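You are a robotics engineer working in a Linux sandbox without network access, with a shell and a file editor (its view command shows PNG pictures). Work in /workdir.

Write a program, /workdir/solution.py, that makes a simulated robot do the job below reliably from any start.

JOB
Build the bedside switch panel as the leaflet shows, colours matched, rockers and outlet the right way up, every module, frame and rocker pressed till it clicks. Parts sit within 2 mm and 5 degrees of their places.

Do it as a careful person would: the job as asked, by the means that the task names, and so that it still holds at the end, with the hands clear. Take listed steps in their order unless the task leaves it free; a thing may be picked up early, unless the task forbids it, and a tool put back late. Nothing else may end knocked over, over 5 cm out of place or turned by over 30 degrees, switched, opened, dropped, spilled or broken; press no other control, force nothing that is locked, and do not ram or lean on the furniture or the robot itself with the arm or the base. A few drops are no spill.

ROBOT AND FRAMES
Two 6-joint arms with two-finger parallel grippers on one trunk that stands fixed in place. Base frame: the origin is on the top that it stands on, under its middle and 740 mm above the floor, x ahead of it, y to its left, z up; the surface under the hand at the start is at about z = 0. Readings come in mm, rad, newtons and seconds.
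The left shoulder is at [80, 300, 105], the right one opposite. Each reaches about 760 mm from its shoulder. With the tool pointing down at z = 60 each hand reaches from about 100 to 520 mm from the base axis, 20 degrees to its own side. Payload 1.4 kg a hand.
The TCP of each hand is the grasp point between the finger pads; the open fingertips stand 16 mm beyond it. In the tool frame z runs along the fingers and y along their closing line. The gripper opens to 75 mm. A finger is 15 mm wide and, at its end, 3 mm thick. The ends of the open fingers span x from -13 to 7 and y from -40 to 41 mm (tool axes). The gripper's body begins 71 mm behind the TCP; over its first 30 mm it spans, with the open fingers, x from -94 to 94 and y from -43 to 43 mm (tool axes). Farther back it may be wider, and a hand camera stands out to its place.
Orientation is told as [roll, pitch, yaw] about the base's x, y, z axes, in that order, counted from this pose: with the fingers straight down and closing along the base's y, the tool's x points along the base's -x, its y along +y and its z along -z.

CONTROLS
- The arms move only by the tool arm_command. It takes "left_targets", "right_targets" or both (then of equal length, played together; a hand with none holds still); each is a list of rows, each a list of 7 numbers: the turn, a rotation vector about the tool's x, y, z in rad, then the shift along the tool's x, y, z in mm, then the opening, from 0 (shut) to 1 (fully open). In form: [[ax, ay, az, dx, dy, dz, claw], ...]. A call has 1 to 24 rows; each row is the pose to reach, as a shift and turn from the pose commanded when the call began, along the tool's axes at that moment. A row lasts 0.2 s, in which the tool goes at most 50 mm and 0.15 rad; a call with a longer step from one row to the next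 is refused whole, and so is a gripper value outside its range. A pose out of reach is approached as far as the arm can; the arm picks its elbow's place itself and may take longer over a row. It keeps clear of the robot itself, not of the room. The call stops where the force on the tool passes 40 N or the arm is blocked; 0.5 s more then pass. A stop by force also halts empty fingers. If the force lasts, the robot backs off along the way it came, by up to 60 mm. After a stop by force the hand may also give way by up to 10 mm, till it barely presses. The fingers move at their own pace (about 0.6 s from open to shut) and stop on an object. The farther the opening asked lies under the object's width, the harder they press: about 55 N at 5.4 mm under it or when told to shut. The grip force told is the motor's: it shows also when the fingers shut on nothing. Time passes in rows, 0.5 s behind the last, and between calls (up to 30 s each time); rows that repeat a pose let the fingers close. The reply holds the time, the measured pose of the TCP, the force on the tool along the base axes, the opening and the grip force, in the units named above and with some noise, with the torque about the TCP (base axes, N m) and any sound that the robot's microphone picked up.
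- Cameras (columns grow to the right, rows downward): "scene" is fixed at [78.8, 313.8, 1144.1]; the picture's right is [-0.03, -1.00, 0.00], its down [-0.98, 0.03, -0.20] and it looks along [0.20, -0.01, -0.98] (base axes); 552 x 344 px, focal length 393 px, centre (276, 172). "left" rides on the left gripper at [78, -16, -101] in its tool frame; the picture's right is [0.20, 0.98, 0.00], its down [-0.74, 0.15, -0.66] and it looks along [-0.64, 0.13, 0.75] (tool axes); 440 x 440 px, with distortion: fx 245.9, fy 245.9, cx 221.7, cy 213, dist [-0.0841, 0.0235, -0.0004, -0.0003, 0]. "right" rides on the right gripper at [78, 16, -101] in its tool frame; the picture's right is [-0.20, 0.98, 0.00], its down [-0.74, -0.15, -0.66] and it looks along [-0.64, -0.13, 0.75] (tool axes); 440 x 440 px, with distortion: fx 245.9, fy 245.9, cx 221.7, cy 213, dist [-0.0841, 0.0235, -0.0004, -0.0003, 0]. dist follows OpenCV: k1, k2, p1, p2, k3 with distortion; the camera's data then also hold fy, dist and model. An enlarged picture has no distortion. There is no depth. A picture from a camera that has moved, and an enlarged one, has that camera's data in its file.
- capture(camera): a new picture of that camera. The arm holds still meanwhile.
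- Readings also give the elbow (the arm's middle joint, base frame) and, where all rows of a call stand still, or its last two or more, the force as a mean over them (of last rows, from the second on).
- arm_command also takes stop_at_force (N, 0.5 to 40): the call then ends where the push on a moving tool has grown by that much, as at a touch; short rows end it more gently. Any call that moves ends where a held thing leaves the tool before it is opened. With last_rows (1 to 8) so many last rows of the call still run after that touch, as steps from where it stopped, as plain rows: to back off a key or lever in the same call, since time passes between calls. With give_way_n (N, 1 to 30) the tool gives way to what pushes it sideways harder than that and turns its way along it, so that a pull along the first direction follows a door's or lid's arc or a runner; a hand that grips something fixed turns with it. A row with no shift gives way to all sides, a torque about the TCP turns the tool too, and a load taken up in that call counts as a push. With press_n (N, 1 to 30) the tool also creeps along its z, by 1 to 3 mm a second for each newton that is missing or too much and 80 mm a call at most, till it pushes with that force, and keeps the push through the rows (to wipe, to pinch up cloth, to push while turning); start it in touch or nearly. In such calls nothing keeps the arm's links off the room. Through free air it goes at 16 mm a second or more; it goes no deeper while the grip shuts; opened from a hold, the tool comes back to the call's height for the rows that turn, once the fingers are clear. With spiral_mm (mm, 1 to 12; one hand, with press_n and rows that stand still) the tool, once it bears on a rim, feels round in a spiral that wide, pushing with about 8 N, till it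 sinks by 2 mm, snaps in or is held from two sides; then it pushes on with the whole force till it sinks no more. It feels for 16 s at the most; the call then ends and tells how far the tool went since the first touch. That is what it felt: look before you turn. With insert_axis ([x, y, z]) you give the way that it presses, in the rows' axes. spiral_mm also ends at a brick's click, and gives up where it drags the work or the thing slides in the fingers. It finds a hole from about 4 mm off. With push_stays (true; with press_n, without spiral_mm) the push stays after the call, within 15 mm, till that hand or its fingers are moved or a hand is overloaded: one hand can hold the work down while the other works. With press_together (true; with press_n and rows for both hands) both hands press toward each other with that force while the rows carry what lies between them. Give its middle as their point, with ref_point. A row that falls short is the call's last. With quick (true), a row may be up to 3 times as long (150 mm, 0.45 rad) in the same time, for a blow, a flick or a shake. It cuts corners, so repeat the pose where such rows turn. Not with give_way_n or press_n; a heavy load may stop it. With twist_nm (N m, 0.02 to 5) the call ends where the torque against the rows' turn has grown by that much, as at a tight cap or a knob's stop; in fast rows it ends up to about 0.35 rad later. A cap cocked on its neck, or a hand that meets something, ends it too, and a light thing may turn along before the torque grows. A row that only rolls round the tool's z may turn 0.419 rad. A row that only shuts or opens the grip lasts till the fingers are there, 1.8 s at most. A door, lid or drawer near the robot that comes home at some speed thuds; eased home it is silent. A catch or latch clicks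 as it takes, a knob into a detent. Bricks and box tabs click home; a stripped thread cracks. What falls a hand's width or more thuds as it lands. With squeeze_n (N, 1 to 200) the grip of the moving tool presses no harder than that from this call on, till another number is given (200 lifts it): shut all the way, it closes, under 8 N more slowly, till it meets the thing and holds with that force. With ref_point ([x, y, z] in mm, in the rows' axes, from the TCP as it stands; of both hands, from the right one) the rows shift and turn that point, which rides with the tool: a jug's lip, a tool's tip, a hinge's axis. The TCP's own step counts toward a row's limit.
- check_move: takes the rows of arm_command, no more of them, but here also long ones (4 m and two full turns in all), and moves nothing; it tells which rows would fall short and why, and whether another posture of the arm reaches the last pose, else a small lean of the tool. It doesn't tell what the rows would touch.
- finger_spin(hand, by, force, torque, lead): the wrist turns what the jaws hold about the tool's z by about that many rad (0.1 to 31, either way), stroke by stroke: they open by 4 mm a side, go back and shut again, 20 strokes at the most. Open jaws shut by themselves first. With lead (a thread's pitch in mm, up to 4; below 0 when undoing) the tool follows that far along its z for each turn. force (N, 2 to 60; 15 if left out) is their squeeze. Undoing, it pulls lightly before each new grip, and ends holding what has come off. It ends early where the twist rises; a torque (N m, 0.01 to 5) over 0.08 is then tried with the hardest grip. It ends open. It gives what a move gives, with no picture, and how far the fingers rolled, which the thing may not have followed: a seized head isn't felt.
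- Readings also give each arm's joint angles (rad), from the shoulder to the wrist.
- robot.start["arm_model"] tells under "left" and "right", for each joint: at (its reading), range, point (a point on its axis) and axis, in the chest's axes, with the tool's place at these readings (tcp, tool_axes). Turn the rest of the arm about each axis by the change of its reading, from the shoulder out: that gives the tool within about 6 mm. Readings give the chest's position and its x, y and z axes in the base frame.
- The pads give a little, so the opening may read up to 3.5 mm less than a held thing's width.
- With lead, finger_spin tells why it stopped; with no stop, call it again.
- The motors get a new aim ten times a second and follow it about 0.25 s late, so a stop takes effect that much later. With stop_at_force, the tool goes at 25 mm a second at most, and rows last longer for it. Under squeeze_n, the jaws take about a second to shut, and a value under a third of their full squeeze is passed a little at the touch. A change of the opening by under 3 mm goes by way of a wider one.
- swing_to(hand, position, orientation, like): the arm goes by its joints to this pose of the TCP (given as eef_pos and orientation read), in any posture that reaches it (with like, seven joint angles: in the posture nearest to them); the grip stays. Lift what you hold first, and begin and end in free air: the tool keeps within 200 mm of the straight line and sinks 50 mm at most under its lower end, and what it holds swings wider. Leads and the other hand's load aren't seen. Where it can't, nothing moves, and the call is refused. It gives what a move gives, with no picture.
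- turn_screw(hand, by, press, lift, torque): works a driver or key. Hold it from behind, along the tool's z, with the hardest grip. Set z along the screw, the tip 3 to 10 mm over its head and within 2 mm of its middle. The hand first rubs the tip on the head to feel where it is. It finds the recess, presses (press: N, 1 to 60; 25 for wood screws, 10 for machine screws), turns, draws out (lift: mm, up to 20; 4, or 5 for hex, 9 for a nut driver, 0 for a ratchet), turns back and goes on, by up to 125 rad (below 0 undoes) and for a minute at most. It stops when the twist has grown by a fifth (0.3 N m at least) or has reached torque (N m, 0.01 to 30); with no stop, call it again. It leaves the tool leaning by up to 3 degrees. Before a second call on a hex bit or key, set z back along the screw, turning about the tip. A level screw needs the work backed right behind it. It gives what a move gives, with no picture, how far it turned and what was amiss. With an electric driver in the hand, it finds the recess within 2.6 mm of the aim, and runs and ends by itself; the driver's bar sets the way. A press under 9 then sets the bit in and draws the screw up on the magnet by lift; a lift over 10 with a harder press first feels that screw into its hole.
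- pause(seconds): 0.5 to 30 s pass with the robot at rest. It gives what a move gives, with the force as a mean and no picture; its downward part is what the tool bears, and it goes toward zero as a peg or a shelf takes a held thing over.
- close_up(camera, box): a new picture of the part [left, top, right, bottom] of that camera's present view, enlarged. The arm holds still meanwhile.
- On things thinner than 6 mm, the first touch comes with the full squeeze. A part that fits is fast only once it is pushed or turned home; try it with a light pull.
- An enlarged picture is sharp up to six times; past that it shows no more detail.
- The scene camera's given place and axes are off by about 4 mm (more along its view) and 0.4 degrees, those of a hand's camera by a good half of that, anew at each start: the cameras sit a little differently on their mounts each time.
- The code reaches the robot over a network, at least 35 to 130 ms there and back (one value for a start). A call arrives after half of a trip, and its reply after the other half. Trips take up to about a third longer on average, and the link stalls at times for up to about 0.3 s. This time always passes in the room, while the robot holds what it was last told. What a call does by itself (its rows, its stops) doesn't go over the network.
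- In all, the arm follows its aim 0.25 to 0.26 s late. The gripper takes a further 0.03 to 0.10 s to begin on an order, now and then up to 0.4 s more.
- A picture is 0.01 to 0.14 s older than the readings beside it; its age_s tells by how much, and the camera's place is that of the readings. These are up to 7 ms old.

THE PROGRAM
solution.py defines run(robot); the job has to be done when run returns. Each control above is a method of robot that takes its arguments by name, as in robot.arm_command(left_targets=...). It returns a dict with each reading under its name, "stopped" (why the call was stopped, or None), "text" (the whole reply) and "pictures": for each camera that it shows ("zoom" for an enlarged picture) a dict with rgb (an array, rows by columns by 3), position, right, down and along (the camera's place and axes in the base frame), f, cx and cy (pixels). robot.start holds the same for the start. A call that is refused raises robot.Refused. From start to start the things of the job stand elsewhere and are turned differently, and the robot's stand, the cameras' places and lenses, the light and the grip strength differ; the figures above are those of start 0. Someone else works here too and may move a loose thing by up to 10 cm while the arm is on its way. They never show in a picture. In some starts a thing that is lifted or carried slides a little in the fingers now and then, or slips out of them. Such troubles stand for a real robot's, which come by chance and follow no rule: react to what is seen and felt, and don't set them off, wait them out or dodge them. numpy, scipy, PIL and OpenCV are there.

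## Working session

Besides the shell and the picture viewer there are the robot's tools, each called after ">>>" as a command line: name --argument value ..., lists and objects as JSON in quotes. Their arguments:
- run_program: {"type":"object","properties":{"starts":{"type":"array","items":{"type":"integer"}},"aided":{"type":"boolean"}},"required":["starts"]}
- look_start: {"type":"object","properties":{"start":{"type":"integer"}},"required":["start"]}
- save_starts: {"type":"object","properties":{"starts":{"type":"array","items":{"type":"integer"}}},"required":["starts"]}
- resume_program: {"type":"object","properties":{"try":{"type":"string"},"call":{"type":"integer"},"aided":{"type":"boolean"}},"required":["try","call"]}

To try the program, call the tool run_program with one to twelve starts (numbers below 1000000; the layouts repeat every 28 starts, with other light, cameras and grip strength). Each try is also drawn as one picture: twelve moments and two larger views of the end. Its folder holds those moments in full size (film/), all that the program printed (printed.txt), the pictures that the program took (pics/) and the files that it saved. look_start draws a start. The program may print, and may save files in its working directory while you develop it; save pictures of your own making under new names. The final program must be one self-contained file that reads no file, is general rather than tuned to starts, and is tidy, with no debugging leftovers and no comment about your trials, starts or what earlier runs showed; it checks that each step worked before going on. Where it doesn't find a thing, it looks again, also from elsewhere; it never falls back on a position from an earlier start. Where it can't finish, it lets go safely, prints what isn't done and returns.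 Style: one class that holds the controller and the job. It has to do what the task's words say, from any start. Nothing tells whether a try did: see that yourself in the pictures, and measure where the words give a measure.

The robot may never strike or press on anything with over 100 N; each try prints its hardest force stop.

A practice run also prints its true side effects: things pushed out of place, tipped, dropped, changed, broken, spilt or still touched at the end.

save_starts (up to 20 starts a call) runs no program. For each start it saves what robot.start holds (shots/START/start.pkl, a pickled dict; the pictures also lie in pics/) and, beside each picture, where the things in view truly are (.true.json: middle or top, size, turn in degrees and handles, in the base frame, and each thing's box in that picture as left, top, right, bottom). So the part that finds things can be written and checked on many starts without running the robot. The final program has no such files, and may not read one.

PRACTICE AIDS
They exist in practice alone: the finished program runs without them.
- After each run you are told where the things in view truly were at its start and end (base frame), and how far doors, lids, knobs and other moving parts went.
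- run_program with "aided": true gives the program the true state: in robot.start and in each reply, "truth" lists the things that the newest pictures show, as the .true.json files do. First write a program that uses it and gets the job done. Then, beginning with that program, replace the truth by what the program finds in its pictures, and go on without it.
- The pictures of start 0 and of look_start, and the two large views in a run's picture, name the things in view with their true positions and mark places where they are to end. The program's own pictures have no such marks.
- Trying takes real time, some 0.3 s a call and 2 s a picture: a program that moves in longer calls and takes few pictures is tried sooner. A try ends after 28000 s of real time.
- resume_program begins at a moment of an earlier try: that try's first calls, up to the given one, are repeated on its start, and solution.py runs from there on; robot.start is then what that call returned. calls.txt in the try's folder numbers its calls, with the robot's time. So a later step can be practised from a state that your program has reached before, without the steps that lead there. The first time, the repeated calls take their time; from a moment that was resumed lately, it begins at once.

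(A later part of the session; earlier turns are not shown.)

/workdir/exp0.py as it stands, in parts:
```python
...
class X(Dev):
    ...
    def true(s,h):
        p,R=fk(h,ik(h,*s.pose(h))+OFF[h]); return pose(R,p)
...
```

```bash
cd /workdir && cat src/p1.py src/p2.py
```

```text
"""Builds the bedside switch panel: six modules, four cover frames, five rockers.

Lengths are in mm, angles in rad, forces in N. A pose is a 4 x 4 matrix in the base frame. A part's
own frame has its origin in the middle of its underside, y toward the panel's upper edge and z up.
"""
from types import SimpleNamespace as Record

import cv2
import numpy as np
from numpy.linalg import inv, norm
from scipy.spatial import ConvexHull
from scipy.spatial.transform import Rotation

# ---------------------------------------------------------------------------------------- geometry

QUARTER = np.pi / 2
UP = np.array([0.0, 0.0, 1.0])


def rx(a):
    c, s = np.cos(a), np.sin(a)
    return np.array([[1, 0, 0], [0, c, -s], [0, s, c]])


def ry(a):
    c, s = np.cos(a), np.sin(a)
    return np.array([[c, 0, s], [0, 1, 0], [-s, 0, c]])


def rz(a):
    c, s = np.cos(a), np.sin(a)
    return np.array([[c, -s, 0], [s, c, 0], [0, 0, 1]])


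def unit(a):
    return a / np.maximum(norm(a, axis=-1, keepdims=True), 1e-9)


def pose(turn=None, place=(0, 0, 0)):
    T = np.eye(4)
    T[:3, 3] = place
    if turn is not None:
        T[:3, :3] = turn
    return T


def flat(x, y, yaw=0.0, z=0.0):
    """The pose of something that stands upright."""
    return pose(rz(yaw), (x, y, z))


def yaw_of(T):
    return np.arctan2(T[1, 0] - T[0, 1], T[0, 0] + T[1, 1])


def lifted(T, height):
    return pose(place=height * UP) @ T


def apply(T, points):
    return np.asarray(points, float) @ T[:3, :3].T + T[:3, 3]


def nudge(T, step):
    """T shifted by step[:3] and turned about its origin by step[3:], both in the outer frame."""
    return pose(Rotation.from_rotvec(step[3:]).as_matrix() @ T[:3, :3], T[:3, 3] + step[:3])


def gap(A, B):
    """The step that nudges A onto B."""
    return np.r_[B[:3, 3] - A[:3, 3], Rotation.from_matrix(B[:3, :3] @ A[:3, :3].T).as_rotvec()]


def spread(T, shift, turn, pivot=None):
    """Covariance of a step of T: deviations along and about T's own axes, turning about pivot."""
    K = np.kron(np.eye(2), T[:3, :3])
    if pivot is not None:
        K[:3, 3:] = np.cross(T[:3, :3].T, T[:3, 3] - pivot).T
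    return K @ np.diag(np.r_[np.ones(3) * shift, np.ones(3) * turn] ** 2) @ K.T


# -------------------------------------------------------------------------------------- kinematics

HANDS = ("left", "right")
SIDE = {"left": 1, "right": -1}
ROOT = {hand: np.array([60.0, 300.0 * SIDE[hand], 105.0]) for hand in HANDS}
DOWN = np.diag([-1.0, 1.0, -1.0])
UPPER_ARM, FOREARM, WRIST = 264.0, np.array([245.0, 0.0, 60.0]), 74.0
TOOL = np.array([44.0, 0.0, 166.3])
LOWEST = np.array([-2.58, -1.535, 0.035 - QUARTER, -1.535 - QUARTER, -1.535, -2.059])
HIGHEST = np.array([2.58, 2.059, 3.054 - QUARTER, 1.535 - QUARTER, 1.535, 2.059])
STIFFNESS = np.array([80.0, 80.0, 80.0, 10.0, 10.0, 10.0]) * 1000  # N mm / rad
STRAIGHT = np.arctan2(FOREARM[2], FOREARM[0]) - QUARTER  # the elbow's angle when stretched
OPEN = 75.0
TIP = np.array([[-3.7, 0.0, 15.5], [6.8, 0.0, 15.5]])  # the corners of a fingertip


def chain(hand, q):
    """Forward kinematics: a point on each joint's axis, the axes, and the tool's pose."""
    yaw = rz(q[0])
    upper, fore, wrist = (yaw @ ry(a) for a in np.cumsum(q[1:4]))
    tool = wrist @ rx(q[4]) @ rz(q[5]) @ DOWN
    links = [ROOT[hand], 20 * yaw[:, 0], UPPER_ARM * upper[:, 2], fore @ FOREARM,
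             -WRIST * wrist[:, 2], np.zeros(3)]
    points = np.cumsum(links, axis=0)
    axes = np.array([UP, yaw[:, 1], yaw[:, 1], yaw[:, 1], wrist[:, 0], -tool[:, 2]])
    return Record(points=points, axes=axes, tool=pose(tool, points[5] + tool @ TOOL))


def solve(hand, T):
    """Inverse kinematics with the elbow up; None where the pose is too far away."""
    w = T[:3, 3] - T[:3, :3] @ TOOL - ROOT[hand]
    yaw = np.arctan2(w[1], w[0])
    M = rz(-yaw) @ T[:3, :3] @ DOWN
    pitch = np.arctan2(M[0, 2], M[2, 2])
    r, z = np.hypot(w[0], w[1]) - 20 + WRIST * np.sin(pitch), w[2] + WRIST * np.cos(pitch)
    c = (UPPER_ARM ** 2 + r * r + z * z - FOREARM @ FOREARM) / (2 * UPPER_ARM * np.hypot(r, z))
    if abs(c) > 1:
        return None
    shoulder = QUARTER - np.arctan2(z, r) - np.arccos(c)
    fore = STRAIGHT + QUARTER - np.arctan2(z - UPPER_ARM * np.cos(shoulder),
                                           r - UPPER_ARM * np.sin(shoulder))
    return np.array([yaw, shoulder, fore - shoulder, pitch - fore,
                     np.arcsin(np.clip(-M[1, 2], -1, 1)), np.arctan2(M[1, 0], M[1, 1])])


def slack(q):
    """How far the nearest joint is from its end, or the elbow from being too straight."""
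    return -1.0 if q is None else min((q - LOWEST).min(), (HIGHEST - q).min(), q[2] - STRAIGHT - 0.2)


def gravity_load(hand, q):
    """The arm's own weight on its shoulder and elbow, in N m, less that of a middling posture."""
    arm = chain(hand, q)
    p = arm.points
    centres = np.array([(p[1] + p[2]) / 2, (p[2] + p[3]) / 2, (p[3] + p[4]) / 2, p[4],
                        p[4] + 70 * arm.tool[:3, 2]])
    weights = np.array([1.2, 1.0, 0.45, 0.4, 0.8]) * 9.81e-3
    out = rz(q[0])[:, 0]
    return np.array([weights @ (centres - p[1]) @ out - 7.0, weights[1:] @ (centres[1:] - p[2]) @ out - 5.0])


def finger_edges(width):
    """Cross-sections of both fingers in the tool frame, from the tip to the root."""
    rows = [(13.4, -3.7, 0.0, 6.8, 1.7), (2.0, -14.5, 0.0, 6.9, 3.9),
            (-13.9, -29.1, 0.8, 6.8, 6.8), (-42.0, -53.7, 2.4, 7.2, 18.3)]
    return np.array([[[(x, side * (width / 2 + y), z) for x, y in
                       ((far, inner), (near, inner), (near, outer), (far, outer))]
                      for z, far, inner, near, outer in rows] for side in (-1, 1)])


def hand_balls(hand, width):
    """Balls (x, y, z, radius) in the tool frame that outline the gripper and its camera."""
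    rings = finger_edges(width)
    fingers = np.concatenate([rings, (rings[:, 1:] + rings[:, :-1]) / 2], axis=1)[:, :, 2:].reshape(-1, 3)
    balls = [(*p, 2) for p in fingers]
    for side in (-1, 1):
        balls += [(x, side * (width / 2 + 16), -54, 11) for x in (-83, -55, -27, 0)]
        balls += [(x, side * 35, -72, 11) for x in (-83, -40, 0)]
    return np.array(balls + [(-44, 0, -105, 34), (88, -16 * SIDE[hand], -106, 20),
                             (45, -8 * SIDE[hand], -115, 8)], float)


def arm_balls(hand, q, tool_balls):
    """Balls that outline the wrist with what it carries, and balls that outline the long links."""
    arm = chain(hand, q)
    p = arm.points
    wrist = np.r_[np.c_[apply(arm.tool, tool_balls[:, :3]), tool_balls[:, 3]],
                  [(*p[4], 34), (*(p[4] + 60 * arm.axes[4]), 34), (*p[3], 32)]]
    links = np.r_[np.linspace(p[0] - 90 * UP, p[0], 4), np.linspace(p[1], p[2], 8)]
    return wrist, np.c_[links, np.full(len(links), 42)]


def ball_distance(a, b):
    return (norm(a[:, None, :3] - b[:, :3], axis=2) - a[:, 3:] - b[:, 3]).min()


def block_distance(balls, T, size):
    """The least distance between balls and a block of this size that stands at pose T."""
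    inside = np.abs(apply(inv(T), balls[:, :3]) - size[2] / 2 * UP) - np.asarray(size) / 2
    return (norm(np.maximum(inside, 0), axis=1) + np.minimum(inside.max(axis=1), 0) - balls[:, 3]).min()


# ------------------------------------------------------------------------------ shapes of the kit

COLOURS = {"wood": (150, 100, 58), "steel": (135, 130, 115), "base": (85, 28, 18),
           "cream": (195, 180, 135), "white": (200, 185, 155), "black": (28, 22, 16),
           "red": (175, 45, 32), "green": (62, 120, 55), "blue": (60, 90, 130),
           "yellow": (190, 135, 28), "grey": (92, 88, 76), "finger": (42, 36, 30)}
MATERIALS = list(COLOURS)
LOG_COLOURS = np.log(np.array(list(COLOURS.values())) + 8.0)

BOX_SIZE = (380.0, 120.0, 52.0)
PLATE = 52.0
GANGS = (-129.0, -43.0, 43.0, 129.0)
SLOTS = {"red": GANGS[0] - 11.4, "green": GANGS[0] + 11.4, "blue": GANGS[1] - 11.4,
         "yellow": GANGS[1] + 11.4, "grey": GANGS[2], "outlet": GANGS[3]}


def rect(x, y, width, length, turn=0.0):
    corners = np.array([[-1, -1], [1, -1], [1, 1], [-1, 1]]) * [width / 2, length / 2]
    return corners @ rz(turn)[:2, :2].T + [x, y]


def prism(outline, bottom, top, colour, rounding=0.0):
    """A convex solid: its bounding planes and its edges. With top == bottom it is a print."""
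    low = np.c_[outline, np.full(len(outline), bottom)]
    high = np.c_[outline, np.full(len(outline), max(top, bottom + 0.05))]
    after = np.roll(np.arange(len(low)), -1)
    normals = unit(np.cross(high[after] - high, UP))
    planes = np.r_[np.c_[normals, -(normals * high).sum(axis=1)],
                   [(0, 0, 1, -high[0, 2]), (0, 0, -1, bottom)]]
    edges = list(zip(high, high[after], normals + UP))
    if top > bottom:
        edges += zip(low, low[after], normals - UP)
        edges += zip(low[after], high[after], normals + normals[after])
    return Record(planes=planes, colour=MATERIALS.index(colour),
                  edges=[(a, b, -0.29 * rounding * out) for a, b, out in edges])


def convex(points, colour, edges=()):
    return Record(planes=np.unique(ConvexHull(points).equations.round(5), axis=0),
                  colour=MATERIALS.index(colour), edges=[(a, b, np.zeros(3)) for a, b in edges])


def shape(solids):
    """Solids packed for ray casting, with points along their edges one millimetre apart."""
    rows = [np.r_[a + t * unit(b - a), unit(b - a), inset] for solid in solids
            for a, b, inset in solid.edges for t in np.arange(1.2, norm(b - a) - 1.0)]
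    rows = np.array(rows).reshape(-1, 9)
    return Record(planes=np.concatenate([s.planes for s in solids]),
                  counts=[len(s.planes) for s in solids], colours=[s.colour for s in solids],
                  points=rows[:, :3], tangents=rows[:, 3:6], insets=rows[:, 6:])


def joined(placed):
    """One shape from several (shape, pose) pairs."""
    def gather(pick):
        return np.concatenate([pick(m, T) for m, T in placed])
    return Record(planes=gather(lambda m, T: m.planes @ inv(T)), counts=gather(lambda m, T: m.counts),
                  colours=gather(lambda m, T: m.colours), points=gather(lambda m, T: apply(T, m.points)),
                  tangents=gather(lambda m, T: m.tangents @ T[:3, :3].T),
                  insets=gather(lambda m, T: m.insets @ T[:3, :3].T))


def box_shape():
    length, width, base, hole = 346.4, 88.2, 20.0, 40.5
    holes = [(x, 42.3 if x in GANGS else 19.7) for x in SLOTS.values()]
    cuts = [-length / 2] + [x + side * w / 2 for x, w in holes for side in (-1, 1)] + [length / 2]
    solids = [prism(rect(0, side * (width + hole) / 4, length, (width - hole) / 2), base, PLATE, "steel", 0.3)
              for side in (-1, 1)]
    solids += [prism(rect((a + b) / 2, 0, b - a, hole), base, PLATE, "steel", 0.3)
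               for a, b in zip(cuts[::2], cuts[1::2])]
    solids += [prism(rect(x, 0, w, hole), base, PLATE - 27, "steel") for x, w in holes]
    solids += [prism(rect(x, -31.5, 15.75, 8.75), PLATE, PLATE, colour)
               for colour, x in SLOTS.items() if colour in COLOURS]
    return shape(solids + [prism(rect(0, 0, 378.5, 119), 0, base, "base", 1.5),
                           prism(rect(0, -52, 101, 11.8), base, base, "cream")])


def module_shape(colour, width):
    return shape([prism(rect(0, 0, width - 4, 39.4), 0, 24, "black"),
                  prism(rect(0, 0, width, 45), 24, 32, colour, 0.6),
                  prism(rect(0, 0, 10.2, 24.3), 32, 36, "white", 0.6)])


def outlet_shape():
    slots = ((6.35, 11, 0), (-6.35, 11, 0), (0, -2, 0), (7, -13, 0.525), (-7, -13, -0.525))
    return shape([prism(rect(0, 0, 41, 39.4), 0, 24, "black"), prism(rect(0, 0, 45, 45), 24, 37, "cream", 0.6)]
                 + [prism(rect(x, y, 2, 7, turn), 37, 37, "black") for x, y, turn in slots])


def frame_shape():
    outer, inner = rect(0, 0, 84, 84), rect(0, 0, 46, 46)
    return shape([prism(np.array([outer[k - 1], outer[k], inner[k], inner[k - 1]]), 0, 12, "cream", 1.0)
                  for k in range(4)])


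def rocker_shape(colour, width):
    return shape([prism(rect(0, 0, width, 44), 0, 10, "cream", 0.6),
                  prism(rect(0, 10.75, width - 2.5, 20.5), 10, 10, colour)])


def finger_shape(width):
    solids = [convex([(x, y, z) for x in (-90, 25) for y in (-70, 70) for z in (-42, -95)], "finger")]
    for rings in finger_edges(width):
        for k, (a, b) in enumerate(zip(rings, rings[1:])):
            edges = [(a[0], b[0]), (a[2], b[2])] + [(a[0], a[1]), (a[1], a[2])] * (k == 0)
            solids.append(convex(np.r_[a, b], "finger", edges))
    return shape(solids)


def kit():
    """The parts in the leaflet's order.

    size: its outline; face: the height of the face that is pressed; seat: its pose in the box;
    turns: the quarter turns that leave it the same; entry: the depth to which it sinks into its
    place; tip: the height of the fingertips on it when gripped; span: their distance when pressing.
    """
    def part(name, kind, colour, model, size, face, seat, turns, entry, tip, span):
        return Record(name=name, kind=kind, colour=colour, shape=model, size=size, face=face,
                      seat=flat(seat[0], 0, 0, PLATE + seat[1]), turns=turns, entry=entry, tip=tip,
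                      span=span, pose=None, seated=False)

    widths = {colour: 45.0 if x in GANGS else 22.0 for colour, x in SLOTS.items() if colour in COLOURS}
    parts = [part(f"{colour} module", "module", colour, module_shape(colour, width), (width, 45, 36), 32,
                  (SLOTS[colour], -24), (0, 2), 24, 26, 31) for colour, width in widths.items()]
    parts += [part("outlet", "module", "cream", outlet_shape(), (45, 45, 37), 37,
                   (SLOTS["outlet"], -24), (0,), 24, 27, 31)]
    frame = frame_shape()
    parts += [part(f"frame {k + 1}", "frame", "cream", frame, (84, 84, 12), 12,
                   (x, 0), (0, 1, 2, 3), 13, 6, 63) for k, x in enumerate(GANGS)]
    parts += [part(f"{colour} rocker", "rocker", colour, rocker_shape(colour, width), (width, 44, 10), 10,
                   (SLOTS[colour], 8), (0,), 4, 4.5, 22) for colour, width in widths.items()]
    return parts
```

```bash
cd /workdir && cat src/p3.py && cat exp0.py && cat lib0.py
```

```text
# ------------------------------------------------------------------------------------------ vision

def camera_pose(picture):
    axes = np.array([picture["right"], picture["down"], picture["along"]], float).T
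    return pose(Rotation.from_matrix(axes).as_matrix(), picture["position"])


def make_view(picture, T):
    """A picture with its lens data, taken from pose T."""
    rgb = np.asarray(picture["rgb"], np.float32)
    return Record(T=T, f=picture["f"], centre=np.array([picture["cx"], picture["cy"]]) - 0.5,
                  k=np.array(picture.get("dist", (0, 0)))[:2], rgb=rgb,
                  image=cv2.GaussianBlur(rgb, (0, 0), 0.7), size=np.array(rgb.shape[1::-1]))


def project(view, points):
    X = (points - view.T[:3, 3]) @ view.T[:3, :3]
    x = X[..., :2] / np.maximum(X[..., 2:], 1)
    r2 = np.minimum((x * x).sum(axis=-1, keepdims=True), 3)
    return x * (1 + view.k[0] * r2 + view.k[1] * r2 * r2) * view.f + view.centre


def within(view, pixels, border):
    return ((pixels > border) & (pixels < view.size - 1 - border)).all(axis=-1)


def sample(image, pixels):
    maps = pixels.astype(np.float32).reshape(len(pixels), -1, 2)
    values = cv2.remap(image, maps[..., 0], maps[..., 1], cv2.INTER_LINEAR, borderMode=cv2.BORDER_REPLICATE)
    return values.reshape(pixels.shape[:-1] + image.shape[2:])


def cast(scene, origin, targets):
    """Depth, material and surface normal where rays toward the targets meet a shape."""
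    planes, first = scene.planes, np.r_[0, np.cumsum(scene.counts)[:-1]]
    slope = unit(targets - origin) @ planes[:, :3].T
    slope[np.abs(slope) < 1e-9] = 1e-9
    t = -(planes[:, :3] @ origin + planes[:, 3]) / slope
    inward = np.where(slope < 0, t, -1e9)
    enter = np.maximum.reduceat(inward, first, axis=1)
    leave = np.minimum.reduceat(np.where(slope > 0, t, 1e9), first, axis=1)
    enter = np.where((enter < leave) & (enter > 0), enter, 1e6)
    depth = enter.min(axis=1)
    face = np.abs(inward - depth[:, None]).argmin(axis=1)
    return depth, np.where(depth < 1e6, scene.colours[enter.argmin(axis=1)], 0), planes[face, :3]


def thinned(index, limit):
    return index[np.linspace(0, len(index) - 1, limit).astype(int)] if len(index) > limit else index


def visible_edges(view, model, T, others, limit):
    """The model's edge points that should show, the way across each, and the colour step there."""
    scene, eye = joined([(model, T)] + others), view.T[:3, 3]
    points = apply(T, model.points)
    index = thinned(np.flatnonzero(within(view, project(view, points), 4)), 4 * limit)
    index = index[cast(scene, eye, points[index])[0] > norm(points[index] - eye, axis=1) - 0.3]
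    points, tangents = points[index], model.tangents[index] @ T[:3, :3].T
    rays = unit(points - eye)
    across = unit(np.cross(tangents, rays))
    depth_a, colour_a, normal_a = cast(scene, eye, points + 0.4 * across)
    depth_b, colour_b, normal_b = cast(scene, eye, points - 0.4 * across)
    real = (colour_a != colour_b) | ((normal_a * normal_b).sum(axis=1) < 0.9) | (np.abs(depth_a - depth_b) > 5)
    keep = thinned(np.flatnonzero(real & (np.abs((tangents * rays).sum(axis=1)) < 0.95)), limit)
    return index[keep], across[keep], LOG_COLOURS[colour_a[keep]] - LOG_COLOURS[colour_b[keep]]


def edge_candidates(view, pixels, normals, contrast, reach):
    """Offsets and weights of the likeliest edges along each normal, given the colour step expected."""
    steps = np.arange(-reach - 1, reach + 1.01, 0.5)
    sideways = np.array([-1.5, 0, 1.5])[:, None] * np.c_[-normals[:, 1], normals[:, 0]][:, None, None]
    colour = sample(view.image, (pixels[:, None] + steps[:, None] * normals[:, None])[:, :, None] + sideways)
    colour = colour.mean(axis=2)
    change = (colour[:, 4:] - colour[:, :-4]) / (cv2.blur(colour, (13, 1)) + 14)[:, 2:-2]
    light, light_step = change.mean(axis=2), contrast.mean(axis=1, keepdims=True)
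    hue_step = contrast - light_step
    trust = np.clip(norm(hue_step, axis=1, keepdims=True) / 0.35, 0, 1)
    hue = ((change - light[..., None]) * unit(hue_step)[:, None]).sum(axis=2)
    contrary = (light * light_step < 0) & (np.abs(light_step) > 0.9)
    strength = np.maximum(np.abs(light) * np.where(contrary, 0.15, 1 - 0.6 * trust) + 2 * trust * hue, 0)
    sharp = np.maximum(strength - 0.5 * cv2.blur(strength, (17, 1)), 0)[:, 1:-1]
    before, here, after = strength[:, :-2], strength[:, 1:-1], strength[:, 2:]
    weights = ((here > before) & (here >= after)) * sharp ** 2 / (sharp ** 2 + 0.05 ** 2)
    weights *= 0.6 + 0.4 * sharp / (sharp + 0.25)
    offsets = steps[3:-3] + 0.25 * np.clip((before - after) / np.minimum(before - 2 * here + after, -1e-9), -2, 2)
    best = np.argsort(-weights, axis=1)[:, :8]
    return np.take_along_axis(offsets, best, axis=1), np.take_along_axis(weights, best, axis=1)


def fit(view, model, guess, covariance, others=(), rounds=3, limit=500):
    """Lays a shape's edges on those in the picture, starting from an uncertain guess of its pose.

    Gives the pose, its covariance, and a score: about the share of the edges that were found.
    """
    T, prior, doubt, random = guess, inv(covariance), covariance, np.random.default_rng(0)
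    for stage in range(rounds):
        index, across, contrast = visible_edges(view, model, T, list(others), limit)
        if len(index) < 15:
            return Record(T=guess, covariance=covariance, score=0.0)
        points = apply(T, model.points[index] + model.insets[index])
        pixels = project(view, points)
        along = unit(project(view, points + 0.2 * model.tangents[index] @ T[:3, :3].T) - pixels)
        normals = np.c_[-along[:, 1], along[:, 0]]
        normals *= np.sign(((project(view, points + 0.2 * across) - pixels) * normals).sum(axis=1))[:, None]
        slope = np.stack([((project(view, points + 0.1 * e) - pixels) * normals).sum(axis=1) / 0.1
                          for e in np.eye(3)], axis=1)
        J = np.c_[slope, np.cross(points - T[:3, 3], slope)]
        scatter = np.sqrt(((J @ doubt) * J).sum(axis=1))
        reach = int(np.clip(2.5 * np.percentile(scatter, 80) + 3, 5, 60))
        offsets, weights = edge_candidates(view, pixels, normals, contrast, reach)
        steps, widths = np.zeros((1, 6)), (1.2, 1.0, 0.8, 0.8, 0.8)
        if stage < rounds - 1:
            width = max(1.2, 0.3 * np.median(scatter))
            steps = np.r_[steps, random.multivariate_normal(np.zeros(6), doubt, 300 if stage else 1500)]
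            grid = np.arange(-reach, reach + 0.01, 0.5)
            field = (weights[:, None] * np.exp(-0.5 * ((grid[:, None] - offsets[:, None]) / width) ** 2)).max(axis=2)
            cells = np.rint((J @ steps.T + reach) * 2).astype(int).clip(0, len(grid) - 1)
            steps = steps[np.argsort(-np.take_along_axis(field, cells, axis=1).sum(axis=0))[:4 if stage else 12]]
            widths = np.r_[np.geomspace(1.5 * width, 0.8, 8), 0.8, 0.8]
        pull, share, results = gap(T, guess), min(1.0, 40 / len(index)), []
        for step in steps:
            for width in widths:
                match = weights * np.exp(-0.5 * ((offsets - (J @ step)[:, None]) / width) ** 2)
                vote = match / (match.sum(axis=1, keepdims=True) + 0.12) * share / width ** 2
                information = (J.T * vote.sum(axis=1)) @ J
                step = np.linalg.solve(information + prior, J.T @ (vote * offsets).sum(axis=1) + prior @ pull)
            found = match.max(axis=1)
            results.append((found.mean() - 0.004 * (step - pull) @ prior @ (step - pull), step, information, found))
        _, step, information, found = max(results, key=lambda result: result[0])
        T, doubt = nudge(T, step), inv(prior + information * (0.3 if stage else 0.02))
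    return Record(T=T, covariance=inv(prior + information), score=found.mean(), found=found,
                  pixels=pixels + normals * (J @ step)[:, None])


OFF={'left':np.radians([-1.23,.425,-.094,-.344,2.763,-3.151]),'right':np.radians([1.103,.618,.552,-.999,-2.114,-.168])}
MT={'left':np.array([.92,-1.74,-1.9]),'right':np.array([1,1.93,-1.07])}
def boxs(L=173.2,Wd=44.1,hh=20.25,depth=27,base=20,top=52,nw=19.7,bw=42.3,off=11.4,py=-31.5,pw=15.75,ph=8.75,ly=-52,lw=101,lh=11.8,bv=1.5,sv=.3,bl=378.5,bwid=119):
    holes=[(g+s*off,nw) for g in GANGS[:2] for s in (-1,1)]+[(g,bw) for g in GANGS[2:]]
    xs=[-L]+[x+s*w/2 for x,w in holes for s in (-1,1)]+[L]
    S=[prism(rect(0,s*(Wd+hh)/2,2*L,Wd-hh),base,top,'steel',sv) for s in (-1,1)]
    S+=[prism(rect((a+b)/2,0,b-a,2*hh),base,top,'steel',sv) for a,b in zip(xs[::2],xs[1::2])]
    S+=[prism(rect(x,0,w,2*hh),base,top-depth,'steel') for x,w in holes]
    S+=[prism(rect(x,py,pw,ph),top,top,c) for (x,w),c in zip(holes,('red','green','blue','yellow','grey'))]
    S+=[prism(rect(0,0,bl,bwid),0,base,'base',bv),prism(rect(0,ly,lw,lh),base,base,'cream')]
    return S
BOX=shape(boxs())
def module(c,big): return [prism(rect(0,0,41 if big else 18,39.4),0,24,'black'),prism(rect(0,0,45 if big else 22,45),24,32,c,.6),prism(rect(0,0,10.2,24.3),32,36,'white',.6)]
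def outlet(): return [prism(rect(0,0,41,39.4),0,24,'black'),prism(rect(0,0,45,45),24,37,'cream',.6)]+[prism(rect(x,y,2,7,a),37,37,'black') for x,y,a in((6.35,11,0),(-6.35,11,0),(0,-2,0),(7,-13,.525),(-7,-13,-.525))]
def rocker(c,big):
    w=45 if big else 22
    return [prism(rect(0,0,w,44),0,10,'cream',.6),prism(rect(0,10.75,w-2.5,20.5),10,10,c)]
def frame(o=84,i=46,bv=1):
    O=rect(0,0,o,o);I=rect(0,0,i,i)
    return [prism(np.array([O[k],O[(k+1)%4],I[(k+1)%4],I[k]]),0,12,'cream',bv) for k in range(4)]
FX=np.array([[13.44,-3.71,0,6.81,1.71],[2.04,-14.49,0,6.91,3.94],[-13.94,-29.14,.83,6.78,6.78],[-42,-53.71,2.37,7.2,18.33]])
def fing(w):
    S=[]
    for s in (-1,1):
        rr=[np.array([[a,s*(w/2+e),z],[b,s*(w/2+e),z],[b,s*(w/2+t),z],[a,s*(w/2+t),z]]) for z,a,e,b,t in FX]
        S+=[hull(np.r_[u,v],'finger') for u,v in zip(rr,rr[1:])]
    S.append(hull([[x,y,z] for x in (-90,25) for y in (-70,70) for z in (-42,-95)],'finger'))
    return shape(S)
class X(Dev):
    def __init__(s,robot):
        super().__init__(robot); s.M={}; s.n=0; s.rest={}
        for h in BASE:
            s.M[h]=pose(np.array([[0.20*-SG[h],0.98,0],[-.74,-.15*SG[h],-.66],[-.64,-.13*SG[h],.75]]).T,[78.2,15.7*SG[h],-100.6])
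            u,_,vt=np.linalg.svd(s.M[h][:3,:3]); s.M[h][:3,:3]=u@vt
    def read(s,h): p,R=s.pose(h); return pose(R,p)
    def true(s,h):
        p,R=fk(h,ik(h,*s.pose(h))+OFF[h]); return pose(R,p)
    def toread(s,h,T):
        p,R=fk(h,ik(h,T[:3,3],T[:3,:3])-OFF[h]); return pose(R,p)
    def aim(s,h,T):
        G=s.toread(h,T); C=nudge(pose(s.cmd[h][1],s.cmd[h][0]),gap(s.read(h),G)); return C[:3,3],C[:3,:3]
    def goto(s,h,T,n=2,joint=False,**kw):
        for i in range(n):
            (s.joint if joint and i==0 else s.line)(h,*s.aim(h,T),hold=2,**kw)
            e=gap(s.true(h),T)
            if np.abs(e[:3]).max()<.4 and np.abs(e[3:]).max()<.005: break
        print('goto',i,e*[1,1,1,57.3,57.3,57.3],'F',s.last[h+'_contact_force'])
    def say(s,h,tag):
        r=s.last; T=s.true(h)
        print(tag,'t',r['t'],T[:3,3],np.degrees(R2rpy(T[:3,:3])),'F',r[h+'_contact_force'],'w',r[h+'_gripper_width'],r[h+'_gripper_force'],'stop',r['stopped'],{k:v for k,v in r.items() if not k.startswith(('left_','right_','chest')) and k not in('t','text','pictures','stopped','truth')})
    def zoom(s,h,P,half):
        v=NS(T=s.true(h)@s.M[h],f=245.9,c=np.array([221.7,213]),k=np.array([-.0841,.0235]))
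        u=np.clip(proj(v,np.array(P,float)),half,440-half)
        pic=s.pic(h,[u[0]-half,u[1]-half,u[0]+half,u[1]+half]); v=view(pic); M=inv(s.read(h))@v.T; M[:3,3]+=MT[h]; v.T=s.true(h)@M
        s.oth=[(fing(s.last[h+'_gripper_width']),s.true(h))]
        return v
    def show(s,v,rs): s.n+=1; cv2.imwrite('o%02d.png'%s.n,overlay(v,rs,1.5))
    def resync(s,h):
        p,R=s.pose(h); s.swing(h,p,R)
def things(robot):
    T={}
    for t in __import__('json').load(open('/workdir/shots/27/pics/000_scene.true.json'))['things'] if 0 else robot.start['truth']: T.setdefault(t['name'],[]).append(pose(rz(np.radians(t['yaw'])),[*t['centre'][:2],0]))
    return T
def at(x,y,yaw): return pose(rz(np.radians(yaw)),[x,y,0])
def grip(z,yaw=0,tilt=0,x=0,y=0): return pose(rz(yaw)@ry(tilt)@R0,[x,y,z])
def up(T,z): return pose(None,[0,0,z])@T
def pick(d,h,P,m,G,claw=.9,mid=25):
    d.goto(h,up(P@G,70),joint=True,claw=claw,n=1); d.goto(h,up(P@G,30))
    v=d.zoom(h,P[:3,3]+[0,0,mid],90); r=fit(v,m,P,np.diag([4,4,2,.01,.01,.04])**2,d.oth); d.show(v,[r]); print('part',r.score,gap(P,r.T)); P=r.T
    d.goto(h,P@G,n=3); d.line(h,d.cmd[h][0],hold=4,claw=0); d.say(h,'gripped'); print(gap(P@G,d.true(h))); held=inv(d.true(h))@P
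    d.goto(h,up(P@G,90),n=1); return held
def over(d,h,B,S,m,held,z,scene,dx=(0,0),zf=None):
    d.goto(h,up(B@S@inv(held),z+25),joint=True,n=1); d.goto(h,up(B@S@inv(held),z+6))
    v=d.zoom(h,apply(d.true(h)@held,np.array([0,0,0.])),130); A=shape(boxs()+scene)
    r=fit(v,m,d.true(h)@held,np.diag([2,2,2,.02,.04,.02])**2,d.oth+[(A,B)]); print('held',r.score,gap(d.true(h)@held,r.T)); held=inv(d.true(h))@r.T
    rb=fit(v,A,B,np.diag([3,3,2,.01,.01,.01])**2,d.oth+[(m,r.T)]); print('box',rb.score,gap(B@S,rb.T@S)); d.show(v,[r,rb])
    T=rb.T@pose(None,[dx[0],dx[1],0])@S@inv(held)
    d.goto(h,up(T,z),n=4); d.say(h,'over'); print('seat z',T[2,3]); return T,rb.T
def moved(solids,T):
    return [NS(planes=s.planes@inv(T),lines=[(apply(T,a),apply(T,b),T[:3,:3]@o) for a,b,o in s.lines],colour=s.colour,bevel=s.bevel) for s in solids]
def back(d,h,z):
    z0=d.true(h)[2,3]
    for i in range(8):
        if d.true(h)[2,3]>z0+z-8: break
        d.line(h,d.cmd[h][0]+[0,0,z if i==0 else 15],hold=1)
    d.say(h,'up'); d.resync(h)
def check(d,h,B,S,m,scene,tag):
    v=d.zoom(h,apply(B@S,np.array([0,0,20.])),100); A=shape(boxs()+scene)
    r=fit(v,m,B@S,np.diag([1.5,1.5,4,.03,.03,.02])**2,d.oth+[(A,B)]); rb=fit(v,A,B,np.diag([2,2,2,.01,.01,.01])**2,d.oth+[(m,r.T)]); print(tag,r.score,rb.score,gap(rb.T@S,r.T)); d.show(v,[r,rb])
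def down(d,h,T,n,dz=6):
    for i in range(n):
        d.line(h,d.cmd[h][0]-[0,0,dz],step=2,hold=2); d.say(h,'down'); print('   left',gap(T,d.true(h)))
KJ=np.array([80,80,80,10,10,10.])
def axes(h,q):
    A=rz(q[0]); o=[BASE[h]]; ax=[np.array([0,0,1.])]
    p=BASE[h]+A@[20,0,0]; o.append(p); ax.append(A[:,1])
    A=A@ry(q[1]); p=p+A@[0,0,264]; o.append(p); ax.append(A[:,1])
    A=A@ry(q[2]); p=p+A@[245,0,60]; o.append(p); ax.append(A[:,1])
    A=A@ry(q[3]); p=p+A@[0,0,-74]; o.append(p); ax.append(A[:,0])
    A=A@rx(q[4]); o.append(p); ax.append(A[:,2])
    return np.array(o),np.array(ax)
BIAS={h:np.zeros(6) for h in BASE}
def qof(h,T): return ik(h,T[:3,3],T[:3,:3])-OFF[h]
def play(d,h,Q,**kw):
    q=ik(h,*d.cmd[h]); P=[]
    for g in Q:
        g=np.clip(g,LO+.01,HI-.01); n=int(np.ceil(max(np.abs(g-q).max()/.06,1e-6))); P+=[fk(h,q+(g-q)*(i+1)/n) for i in range(n)]; q=g
    d.rows(h,P,**kw)
def settle(d,h,T,n=2,**kw):
    q=qof(h,T); sg=np.array([1,1,-1,1,1,1])
    for i in range(n):
        c=q+BIAS[h]; play(d,h,[c]+[c+sg*a*(-1)**k/1000 for k,a in enumerate(np.linspace(16,1,20))]+[c]*2,**kw)
        lag=c-ik(h,*d.pose(h)); e=gap(T,d.true(h))
        print('settle',e*[1,1,1,57.3,57.3,57.3],(lag*1000).round(1))
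        if np.abs(e[:2]).max()<.5 and abs(e[2])<.8: break
        BIAS[h]+=.6*(lag-BIAS[h])
def push(d,h,T,F,P,steps,hold=3,**kw):
    q=qof(h,T); o,ax=axes(h,q); c=q+BIAS[h]+np.cross(ax,P-o)@np.array(F,float)/1000/KJ; c0=ik(h,*d.cmd[h])
    play(d,h,[c0+(c-c0)*(i+1)/steps for i in range(steps)]+[c]*hold,**kw)
    print('push',F,'left',gap(T,d.true(h))*[1,1,1,57.3,57.3,57.3],d.last[h+'_contact_force'],d.last.get('heard'))
    return d.last.get('heard')
def measure(d,h,B,A,m,held,S):
    v=d.zoom(h,apply(d.true(h)@held,np.array([0,0,0.])),130)
    r=fit(v,m,d.true(h)@held,np.diag([2,2,2,.02,.04,.02])**2,d.oth+[(A,B)])
    rb=fit(v,A,B,np.diag([3,3,2,.01,.01,.01])**2,d.oth+[(m,r.T)]); d.show(v,[r,rb])
    print('measure %.2f %.2f'%(r.score,rb.score),'in box frame',gap(S,inv(rb.T)@r.T)*[1,1,1,57.3,57.3,57.3])
    return rb.T,inv(d.true(h))@r.T
def job(d,h,B,scene,sol,P,G,S,entry,claw,relclaw,mid,pressw,top):
    m=shape(sol); A=shape(boxs()+scene)
    play(d,h,[qof(h,up(P@G,85))],claw=claw); settle(d,h,up(P@G,25),1)
    v=d.zoom(h,P[:3,3]+[0,0,mid],110); r=fit(v,m,P,np.diag([4,4,2,.01,.01,.04])**2,d.oth); d.show(v,[r]); print('part',r.score,gap(P,r.T)); P=r.T
    settle(d,h,up(P@G,14),1); push(d,h,P@G,[0,0,-.8],P[:3,3],7); d.line(h,d.cmd[h][0],hold=4,claw=0); d.say(h,'gripped'); print(gap(P@G,d.true(h))); held=inv(d.true(h))@P
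    play(d,h,[qof(h,up(P@G,95)),qof(h,up(B@S@inv(held),entry+20))])
    settle(d,h,up(B@S@inv(held),entry+7),1); B,held=measure(d,h,B,A,m,held,S)
    settle(d,h,up(B@S@inv(held),entry+4)); B,held=measure(d,h,B,A,m,held,S)
    T=B@S@inv(held); settle(d,h,up(T,entry+3)); C=(B@S)[:3,3]
    push(d,h,up(T,entry-4),[0,0,0],C,8); push(d,h,T,[0,0,-1],C,8); measure(d,h,B,A,m,held,S)
    for f in (5,10,15,20,25):
        if push(d,h,T,[0,0,-f],C,3): break
    push(d,h,T,[0,0,0],C,3); measure(d,h,B,A,m,held,S)
    d.line(h,d.cmd[h][0],hold=3,claw=relclaw); push(d,h,up(T,25),[0,0,0],C,4)
    check(d,h,B,S,m,scene,'seated')
    T=B@S@grip(top+15.5,yaw=0 if (inv(B)@T)[1,1]>0 else np.pi); settle(d,h,up(T,14),1,claw=pressw/75); push(d,h,T,[0,0,0],C,7)
    for f in (10,20,30): push(d,h,T,[0,0,-f],C,3)
    push(d,h,T,[0,0,0],C,3); push(d,h,up(T,25),[0,0,0],C,4); check(d,h,B,S,m,scene,'pressed')
    scene+=moved(sol,S)
import numpy as np, cv2, pickle
from scipy.spatial.transform import Rotation as Ro
np.set_printoptions(precision=3,suppress=True,linewidth=160)
R0=np.diag([-1.,1,-1])
def rx(a): c,s=np.cos(a),np.sin(a); return np.array([[1,0,0],[0,c,-s],[0,s,c]])
def ry(a): c,s=np.cos(a),np.sin(a); return np.array([[c,0,s],[0,1,0],[-s,0,c]])
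def rz(a): c,s=np.cos(a),np.sin(a); return np.array([[c,-s,0],[s,c,0],[0,0,1]])
def wrap(a): return (a+np.pi)%(2*np.pi)-np.pi
def rpy2R(o): return rz(o[2])@ry(o[1])@rx(o[0])@R0
def R2rpy(R): return Ro.from_matrix(R@R0).as_euler('xyz')
def logR(R): return Ro.from_matrix(R).as_rotvec()
def expR(v): return Ro.from_rotvec(v).as_matrix()
BASE={'left':np.array([60,300,105.]),'right':np.array([60,-300,105.])}
SG={'left':-1,'right':1}
TOOL=np.array([44,0,166.3])
LF=np.hypot(245,60); AF=np.arctan2(60,245)
H=np.pi/2
def canon(h,j):
    s=SG[h]; return np.array([s*j[0],j[1],j[3]-H,j[4]-H,-s*(j[5]-H),-s*j[6]])
def fk(h,q):
    A=rz(q[0]); p=BASE[h]+A@[20,0,0]
    A=A@ry(q[1]); p=p+A@[0,0,264]
    A=A@ry(q[2]); p=p+A@[245,0,60]
    A=A@ry(q[3]); p=p+A@[0,0,-74]
    R=A@rx(q[4])@rz(q[5])@R0
    return p+R@TOOL,R
LO=np.array([-2.58,-1.535,0.035-H,-1.535-H,-1.535,-2.059]); HI=np.array([2.58,2.059,3.054-H,1.535-H,1.535,2.059])
def ik(h,p,R):
    w=p-R@TOOL-BASE[h]; q0=np.arctan2(w[1],w[0])
    M=rz(-q0)@R@R0
    q4=np.arcsin(-M[1,2]); ph=np.arctan2(M[0,2],M[2,2]); q5=np.arctan2(M[1,0],M[1,1])
    r=np.hypot(w[0],w[1])-20+74*np.sin(ph); z=w[2]+74*np.cos(ph)
    d=np.hypot(r,z); c=(264**2+d*d-LF**2)/(2*264*d)
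    if abs(c)>1: return None
    q1=H-np.arctan2(z,r)-np.arccos(c)
    e=np.array([r-264*np.sin(q1),z-264*np.cos(q1)])
    a=AF-np.arctan2(e[1],e[0])
    return np.array([q0,q1,a-q1,ph-a,q4,q5])
def ok(q,m=0.0): return q is not None and (q>LO+m).all() and (q<HI-m).all()
class Dev:
    def __init__(s,robot):
        s.r=robot; s.last=robot.start; s.cmd={}; s.claw={'left':1,'right':1}; s.log=[]
        for h in BASE: s.cmd[h]=s.pose(h)
    def pose(s,h): return np.array(s.last[h+'_eef_pos']),rpy2R(s.last[h+'_orientation'])
    def q(s,h): return canon(h,s.last[h+'_joint angles'])
    def rec(s,kind,r,**k):
        s.log.append(dict(kind=kind,r={a:b for a,b in r.items() if a!='pictures'},cmd=dict(s.cmd),**k))
    def swing(s,h,p,R):
        s.last=s.r.swing_to(hand=h,position=[float(x) for x in p],orientation=[float(x) for x in R2rpy(R)])
        s.cmd[h]=(np.array(p,float),R); s.rec('swing',s.last,h=h)
    def rows(s,h,poses,claw=None,**kw):
        if claw is not None: s.claw[h]=claw
        for i in range(0,len(poses),24):
            p0,Q=s.cmd[h]
            rows=[[*map(float,logR(Q.T@R)),*map(float,Q.T@(p-p0)),float(s.claw[h])] for p,R in poses[i:i+24]]
            s.last=s.r.arm_command(**{h+'_targets':rows},**kw)
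            s.cmd[h]=poses[i:i+24][-1]; s.rec('move',s.last,h=h,kw=kw)
            extra=[l for l in s.last['text'].split('\n') if not any(l.startswith(k) for k in ('t:','left_','right_','chest')) and 'joints allow' not in l]
            if extra or s.last['stopped']: print('  !',s.last['stopped'],extra)
        return s.last
    def line(s,h,p,R=None,step=40,hold=0,**kw):
        p0,Q=s.cmd[h]; p=np.array(p,float); R=Q if R is None else R
        w=logR(Q.T@R); n=int(max(1,np.ceil(np.linalg.norm(p-p0)/step),np.ceil(np.linalg.norm(w)/0.13)))
        return s.rows(h,[(p0+(p-p0)*i/n,Q@expR(w*i/n)) for i in range(1,n+1)]+[(p,R)]*hold,**kw)
    def joint(s,h,p,R,hold=0,**kw):
        a=ik(h,*s.cmd[h]); b=ik(h,np.array(p,float),R)
        assert ok(b),b
        n=1
        while 1:
            P=[fk(h,a+(b-a)*i/n) for i in range(n+1)]
            if all(np.linalg.norm(x[0]-y[0])<45 and np.linalg.norm(logR(x[1].T@y[1]))<0.14 for x,y in zip(P,P[1:])): break
            n+=1
        return s.rows(h,P[1:]+[P[-1]]*hold,**kw)
    def pic(s,cam,box=None,tag=''):
        r=s.r.capture(camera=cam) if box is None else s.r.close_up(camera=cam,box=[int(b) for b in box])
        p=r['pictures'][cam if box is None else 'zoom']
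        s.log.append(dict(kind='pic',cam=cam,pic=p,tag=tag,r={a:b for a,b in s.last.items() if a!='pictures'},cmd=dict(s.cmd),truth=r.get('truth')))
        return p
    def save(s): pickle.dump(s.log,open('log.pkl','wb'))
def project(pic,P):
    X=(np.atleast_2d(P)-pic['position'])@np.array([pic['right'],pic['down'],pic['along']]).T
    x=X[:,:2]/X[:,2:]
    if 'dist' in pic:
        k1,k2,p1,p2,k3=pic['dist']; r2=(x**2).sum(1,keepdims=True); x=x*(1+k1*r2+k2*r2*r2)
    return x*pic['f']+[pic['cx'],pic['cy']]
```

View /workdir/start0/pics/000_scene.png

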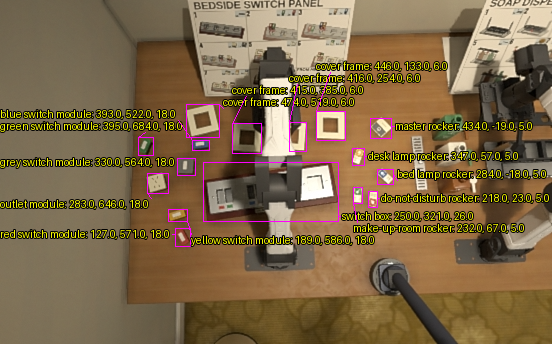

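```bash
cd /workdir && ls shots/0 shots/0/pics runs/015_start27 runs/015_start27/* runs/014_start4 runs/014_start4/* && cat e10.py e9.py e8.py && python3 -c "
import json
d=json.load(open('shots/0/pics/000_scene.true.json'))
print(d.keys())
for t in d['things']: print(t)
" && cat mont.py tools.py pr.sh
```

```text
runs/014_start4/calls.txt
runs/014_start4/film.png
runs/014_start4/log.pkl
runs/014_start4/printed.txt
runs/014_start4/solution.py
runs/015_start27/calls.txt
runs/015_start27/film.png
runs/015_start27/log.pkl
runs/015_start27/printed.txt
runs/015_start27/solution.py

runs/014_start4:
calls.txt
film
film.png
log.pkl
pics
printed.txt
solution.py

runs/014_start4/film:
00_0s.png
01_0s.png
02_5s.png
03_5s.png
04_5s.png
05_5s.png
06_12s.png
07_12s.png
08_12s.png
09_12s.png
10_12s.png
11_12s.png

runs/014_start4/pics:
000_left.json
000_left.png
000_right.json
000_right.png
000_scene.json
000_scene.png
003_zoom.json
003_zoom.png
006_zoom.json
006_zoom.png
009_zoom.json
009_zoom.png
013_zoom.json
013_zoom.png

runs/015_start27:
calls.txt
film
film.png
log.pkl
pics
printed.txt
solution.py

runs/015_start27/film:
00_0s.png
01_6s.png
02_6s.png
03_11s.png
04_11s.png
05_17s.png
06_17s.png
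07_23s.png
08_23s.png
09_29s.png
10_29s.png
11_29s.png

runs/015_start27/pics:
000_left.json
000_left.png
000_right.json
000_right.png
000_scene.json
000_scene.png
031_left.json
031_left.png

shots/0:
pics
start.pkl

shots/0/pics:
000_left.json
000_left.png
000_left.true.json
000_right.json
000_right.png
000_right.true.json
000_scene.json
000_scene.png
000_scene.true.json
def run(robot):
  d=X(robot); h='left'
  try:
    d.swing(h,[330,300,130],R0); d.line(h,[330,350,130])
    for i in range(14):
        d.line(h,d.cmd[h][0]+[0,6,0],hold=1); print(d.cmd[h][0][1],d.true(h)[:3,3],d.last[h+'_contact_force'])
        if d.last[h+'_contact_force'][1]<-4: break
    d.line(h,[330,300,130]); d.swing('right',[250,-420,150],rz(-.5)@R0)
    d.joint(h,[215,120,130],rz(-1.2)@R0,claw=0); d.line(h,[215,120,50],hold=2)
    for i in range(9):
        d.line(h,d.cmd[h][0]+[12,0,0],hold=2); print(d.true(h)[:3,3],d.last[h+'_contact_force'])
    d.line(h,[215,120,50]); d.line(h,[215,120,130]); d.pic(h)
  finally: d.save()
def run(robot):
  d=X(robot); h='left'; sc=robot.start['pictures']['scene']
  try:
    for i,yaw in enumerate((0.80,-0.77,0.0)):
        d.swing(h,[300,250,150],rz(yaw)@R0)
        for claw in ((1,.4) if i==0 else (1,)):
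            d.line(h,d.cmd[h][0],hold=5,claw=claw)
            u=project(sc,np.array([300,250,240.]))[0]; d.pic('scene',[u[0]-130,u[1]-85,u[0]+130,u[1]+77])
  finally: d.save()
def run(robot):
  d=X(robot); h='left'
  try:
    d.swing(h,[300,50,120],rz(-1.55)@R0)
    B=at(306,-7,-88); scene=[]
    for name,slot in (('blue',-54.4),('yellow',-31.6)): scene+=moved(module(name,0),pose(None,[slot,0,28]))
    print('== frame'); job(d,h,B,scene,frame(),at(437,68,-90),grip(21.5,y=-32.5),pose(None,[-43,0,52]),12,.5,.33,6,63,12)
    play(d,h,[qof(h,grip(130,x=300,y=300))]); h='right'; d.swing(h,[300,-300,130],R0)
    for name,P,slot in (('yellow',at(312,-250,-127),-31.6),('blue',at(174,-236,120),-54.4)):
        print('==',name); job(d,h,B,scene,rocker(name,0),P,grip(20.5,yaw=np.pi),pose(None,[slot,0,60]),4,.85,.7,5,24,10)
  finally: d.save()
dict_keys(['time_s', 'things'])
{'name': 'switch box', 'centre': [250.0, 321.0, 26.0], 'size': [380.0, 120.0, 52.0], 'yaw': -84.0, 'tilt': 0, 'foot_top_z': [0.0, 52.0], 'box': [203, 162, 338, 221]}
{'name': 'red switch module', 'centre': [127.0, 571.0, 18.0], 'size': [22.0, 45.0, 36.0], 'yaw': 118.0, 'tilt': 0, 'foot_top_z': [0.0, 36.0], 'box': [175, 228, 190, 246]}
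{'name': 'do-not-disturb rocker', 'centre': [218.0, 23.0, 5.0], 'size': [22.0, 44.0, 10.0], 'yaw': 79.0, 'tilt': 0, 'foot_top_z': [0.0, 10.0], 'box': [368, 191, 377, 207]}
{'name': 'green switch module', 'centre': [395.0, 684.0, 18.0], 'size': [22.0, 45.0, 36.0], 'yaw': -112.0, 'tilt': 0, 'foot_top_z': [0.0, 36.0], 'box': [138, 137, 153, 155]}
{'name': 'make-up-room rocker', 'centre': [232.0, 67.0, 5.0], 'size': [22.0, 44.0, 10.0], 'yaw': -98.0, 'tilt': 0, 'foot_top_z': [0.0, 10.0], 'box': [353, 187, 362, 203]}
{'name': 'blue switch module', 'centre': [393.0, 522.0, 18.0], 'size': [22.0, 45.0, 36.0], 'yaw': -175.0, 'tilt': 0, 'foot_top_z': [0.0, 36.0], 'box': [192, 140, 209, 150]}
{'name': 'bed lamp rocker', 'centre': [284.0, -18.0, 5.0], 'size': [22.0, 44.0, 10.0], 'yaw': -47.0, 'tilt': 0, 'foot_top_z': [0.0, 10.0], 'box': [377, 169, 393, 184]}
{'name': 'yellow switch module', 'centre': [189.0, 586.0, 18.0], 'size': [22.0, 45.0, 36.0], 'yaw': 16.0, 'tilt': 0, 'foot_top_z': [0.0, 36.0], 'box': [168, 209, 187, 221]}
{'name': 'desk lamp rocker', 'centre': [347.0, 57.0, 5.0], 'size': [22.0, 44.0, 10.0], 'yaw': -114.0, 'tilt': 0, 'foot_top_z': [0.0, 10.0], 'box': [352, 148, 364, 165]}
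{'name': 'grey switch module', 'centre': [330.0, 564.0, 18.0], 'size': [45.0, 45.0, 36.0], 'yaw': -94.0, 'tilt': 0, 'foot_top_z': [0.0, 36.0], 'box': [177, 158, 195, 175]}
{'name': 'master rocker', 'centre': [434.0, -19.0, 5.0], 'size': [45.0, 44.0, 10.0], 'yaw': 40.0, 'tilt': 0, 'foot_top_z': [0.0, 10.0], 'box': [370, 118, 391, 138]}
{'name': 'outlet module', 'centre': [283.0, 646.0, 18.0], 'size': [45.0, 45.0, 37.0], 'yaw': 104.0, 'tilt': 0, 'foot_top_z': [0.0, 37.0], 'box': [147, 173, 168, 193]}
{'name': 'cover frame', 'centre': [474.0, 519.0, 6.0], 'size': [84.0, 84.0, 12.0], 'yaw': 102.0, 'tilt': 0, 'foot_top_z': [0.0, 12.0], 'box': [186, 104, 219, 137]}
{'name': 'cover frame', 'centre': [415.0, 385.0, 6.0], 'size': [84.0, 84.0, 12.0], 'yaw': -95.0, 'tilt': 0, 'foot_top_z': [0.0, 12.0], 'box': [232, 123, 261, 153]}
{'name': 'cover frame', 'centre': [416.0, 254.0, 6.0], 'size': [84.0, 84.0, 12.0], 'yaw': -97.0, 'tilt': 0, 'foot_top_z': [0.0, 12.0], 'box': [289, 122, 306, 151]}
{'name': 'cover frame', 'centre': [446.0, 133.0, 6.0], 'size': [84.0, 84.0, 12.0], 'yaw': -93.0, 'tilt': 0, 'foot_top_z': [0.0, 12.0], 'box': [316, 111, 345, 140]}
import sys,cv2,numpy as np,os
def mont(files,out,cols=3,scale=1.0,label=True):
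    ims=[]
    for f in files:
        im=cv2.imread(f) if isinstance(f,str) else f
        if scale!=1: im=cv2.resize(im,None,fx=scale,fy=scale,interpolation=cv2.INTER_CUBIC if scale>1 else cv2.INTER_AREA)
        if label and isinstance(f,str): cv2.putText(im,os.path.basename(f)[:-4],(3,14),0,0.5,(0,255,255),1)
        ims.append(im)
    H=max(i.shape[0] for i in ims);W=max(i.shape[1] for i in ims)
    ims=[cv2.copyMakeBorder(i,0,H-i.shape[0],0,W-i.shape[1],0) for i in ims]
    while len(ims)%cols: ims.append(ims[0]*0)
    cv2.imwrite(out,np.vstack([np.hstack(ims[i:i+cols]) for i in range(0,len(ims),cols)]))
if __name__=='__main__':
    mont(sys.argv[4:],sys.argv[1],int(sys.argv[2]),float(sys.argv[3]))
from lib0 import *
import json
def loadpic(f):
    p=json.load(open(f[:-4]+'.json')); p={k:(np.array(v,float) if isinstance(v,list) else v) for k,v in p.items()}
    p['rgb']=cv2.imread(f)[...,::-1].copy(); return p
def ortho(pic,c,yaw,xr,yr,s,grid=10):
    X,Y=np.meshgrid(np.arange(xr[0],xr[1],1/s),np.arange(yr[1],yr[0],-1/s))
    P=np.stack([X.ravel(),Y.ravel(),0*X.ravel()],1)@rz(yaw).T+c
    u=project(pic,P).astype(np.float32)
    im=cv2.remap(pic['rgb'],u[:,0].reshape(X.shape)-.5,u[:,1].reshape(X.shape)-.5,cv2.INTER_CUBIC)[...,::-1].copy()
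    if grid:
        for x in range(int(np.ceil(xr[0]/grid))*grid,xr[1],grid):
            k=int((x-xr[0])*s); cv2.line(im,(k,0),(k,8),(0,255,0)); cv2.putText(im,str(x),(k-8,20),0,0.3,(0,255,255))
        for y in range(int(np.ceil(yr[0]/grid))*grid,yr[1],grid):
            k=int((yr[1]-y)*s); cv2.line(im,(0,k),(8,k),(0,255,0)); cv2.putText(im,str(y),(10,k+3),0,0.3,(0,255,255))
    return im
#!/bin/bash
R=$(ls -d runs/* | tail -1); sed -E 's/"(left|right) joints allow[^]]*\],? ?//' $R/printed.txt | cut -c1-${1:-260}
```

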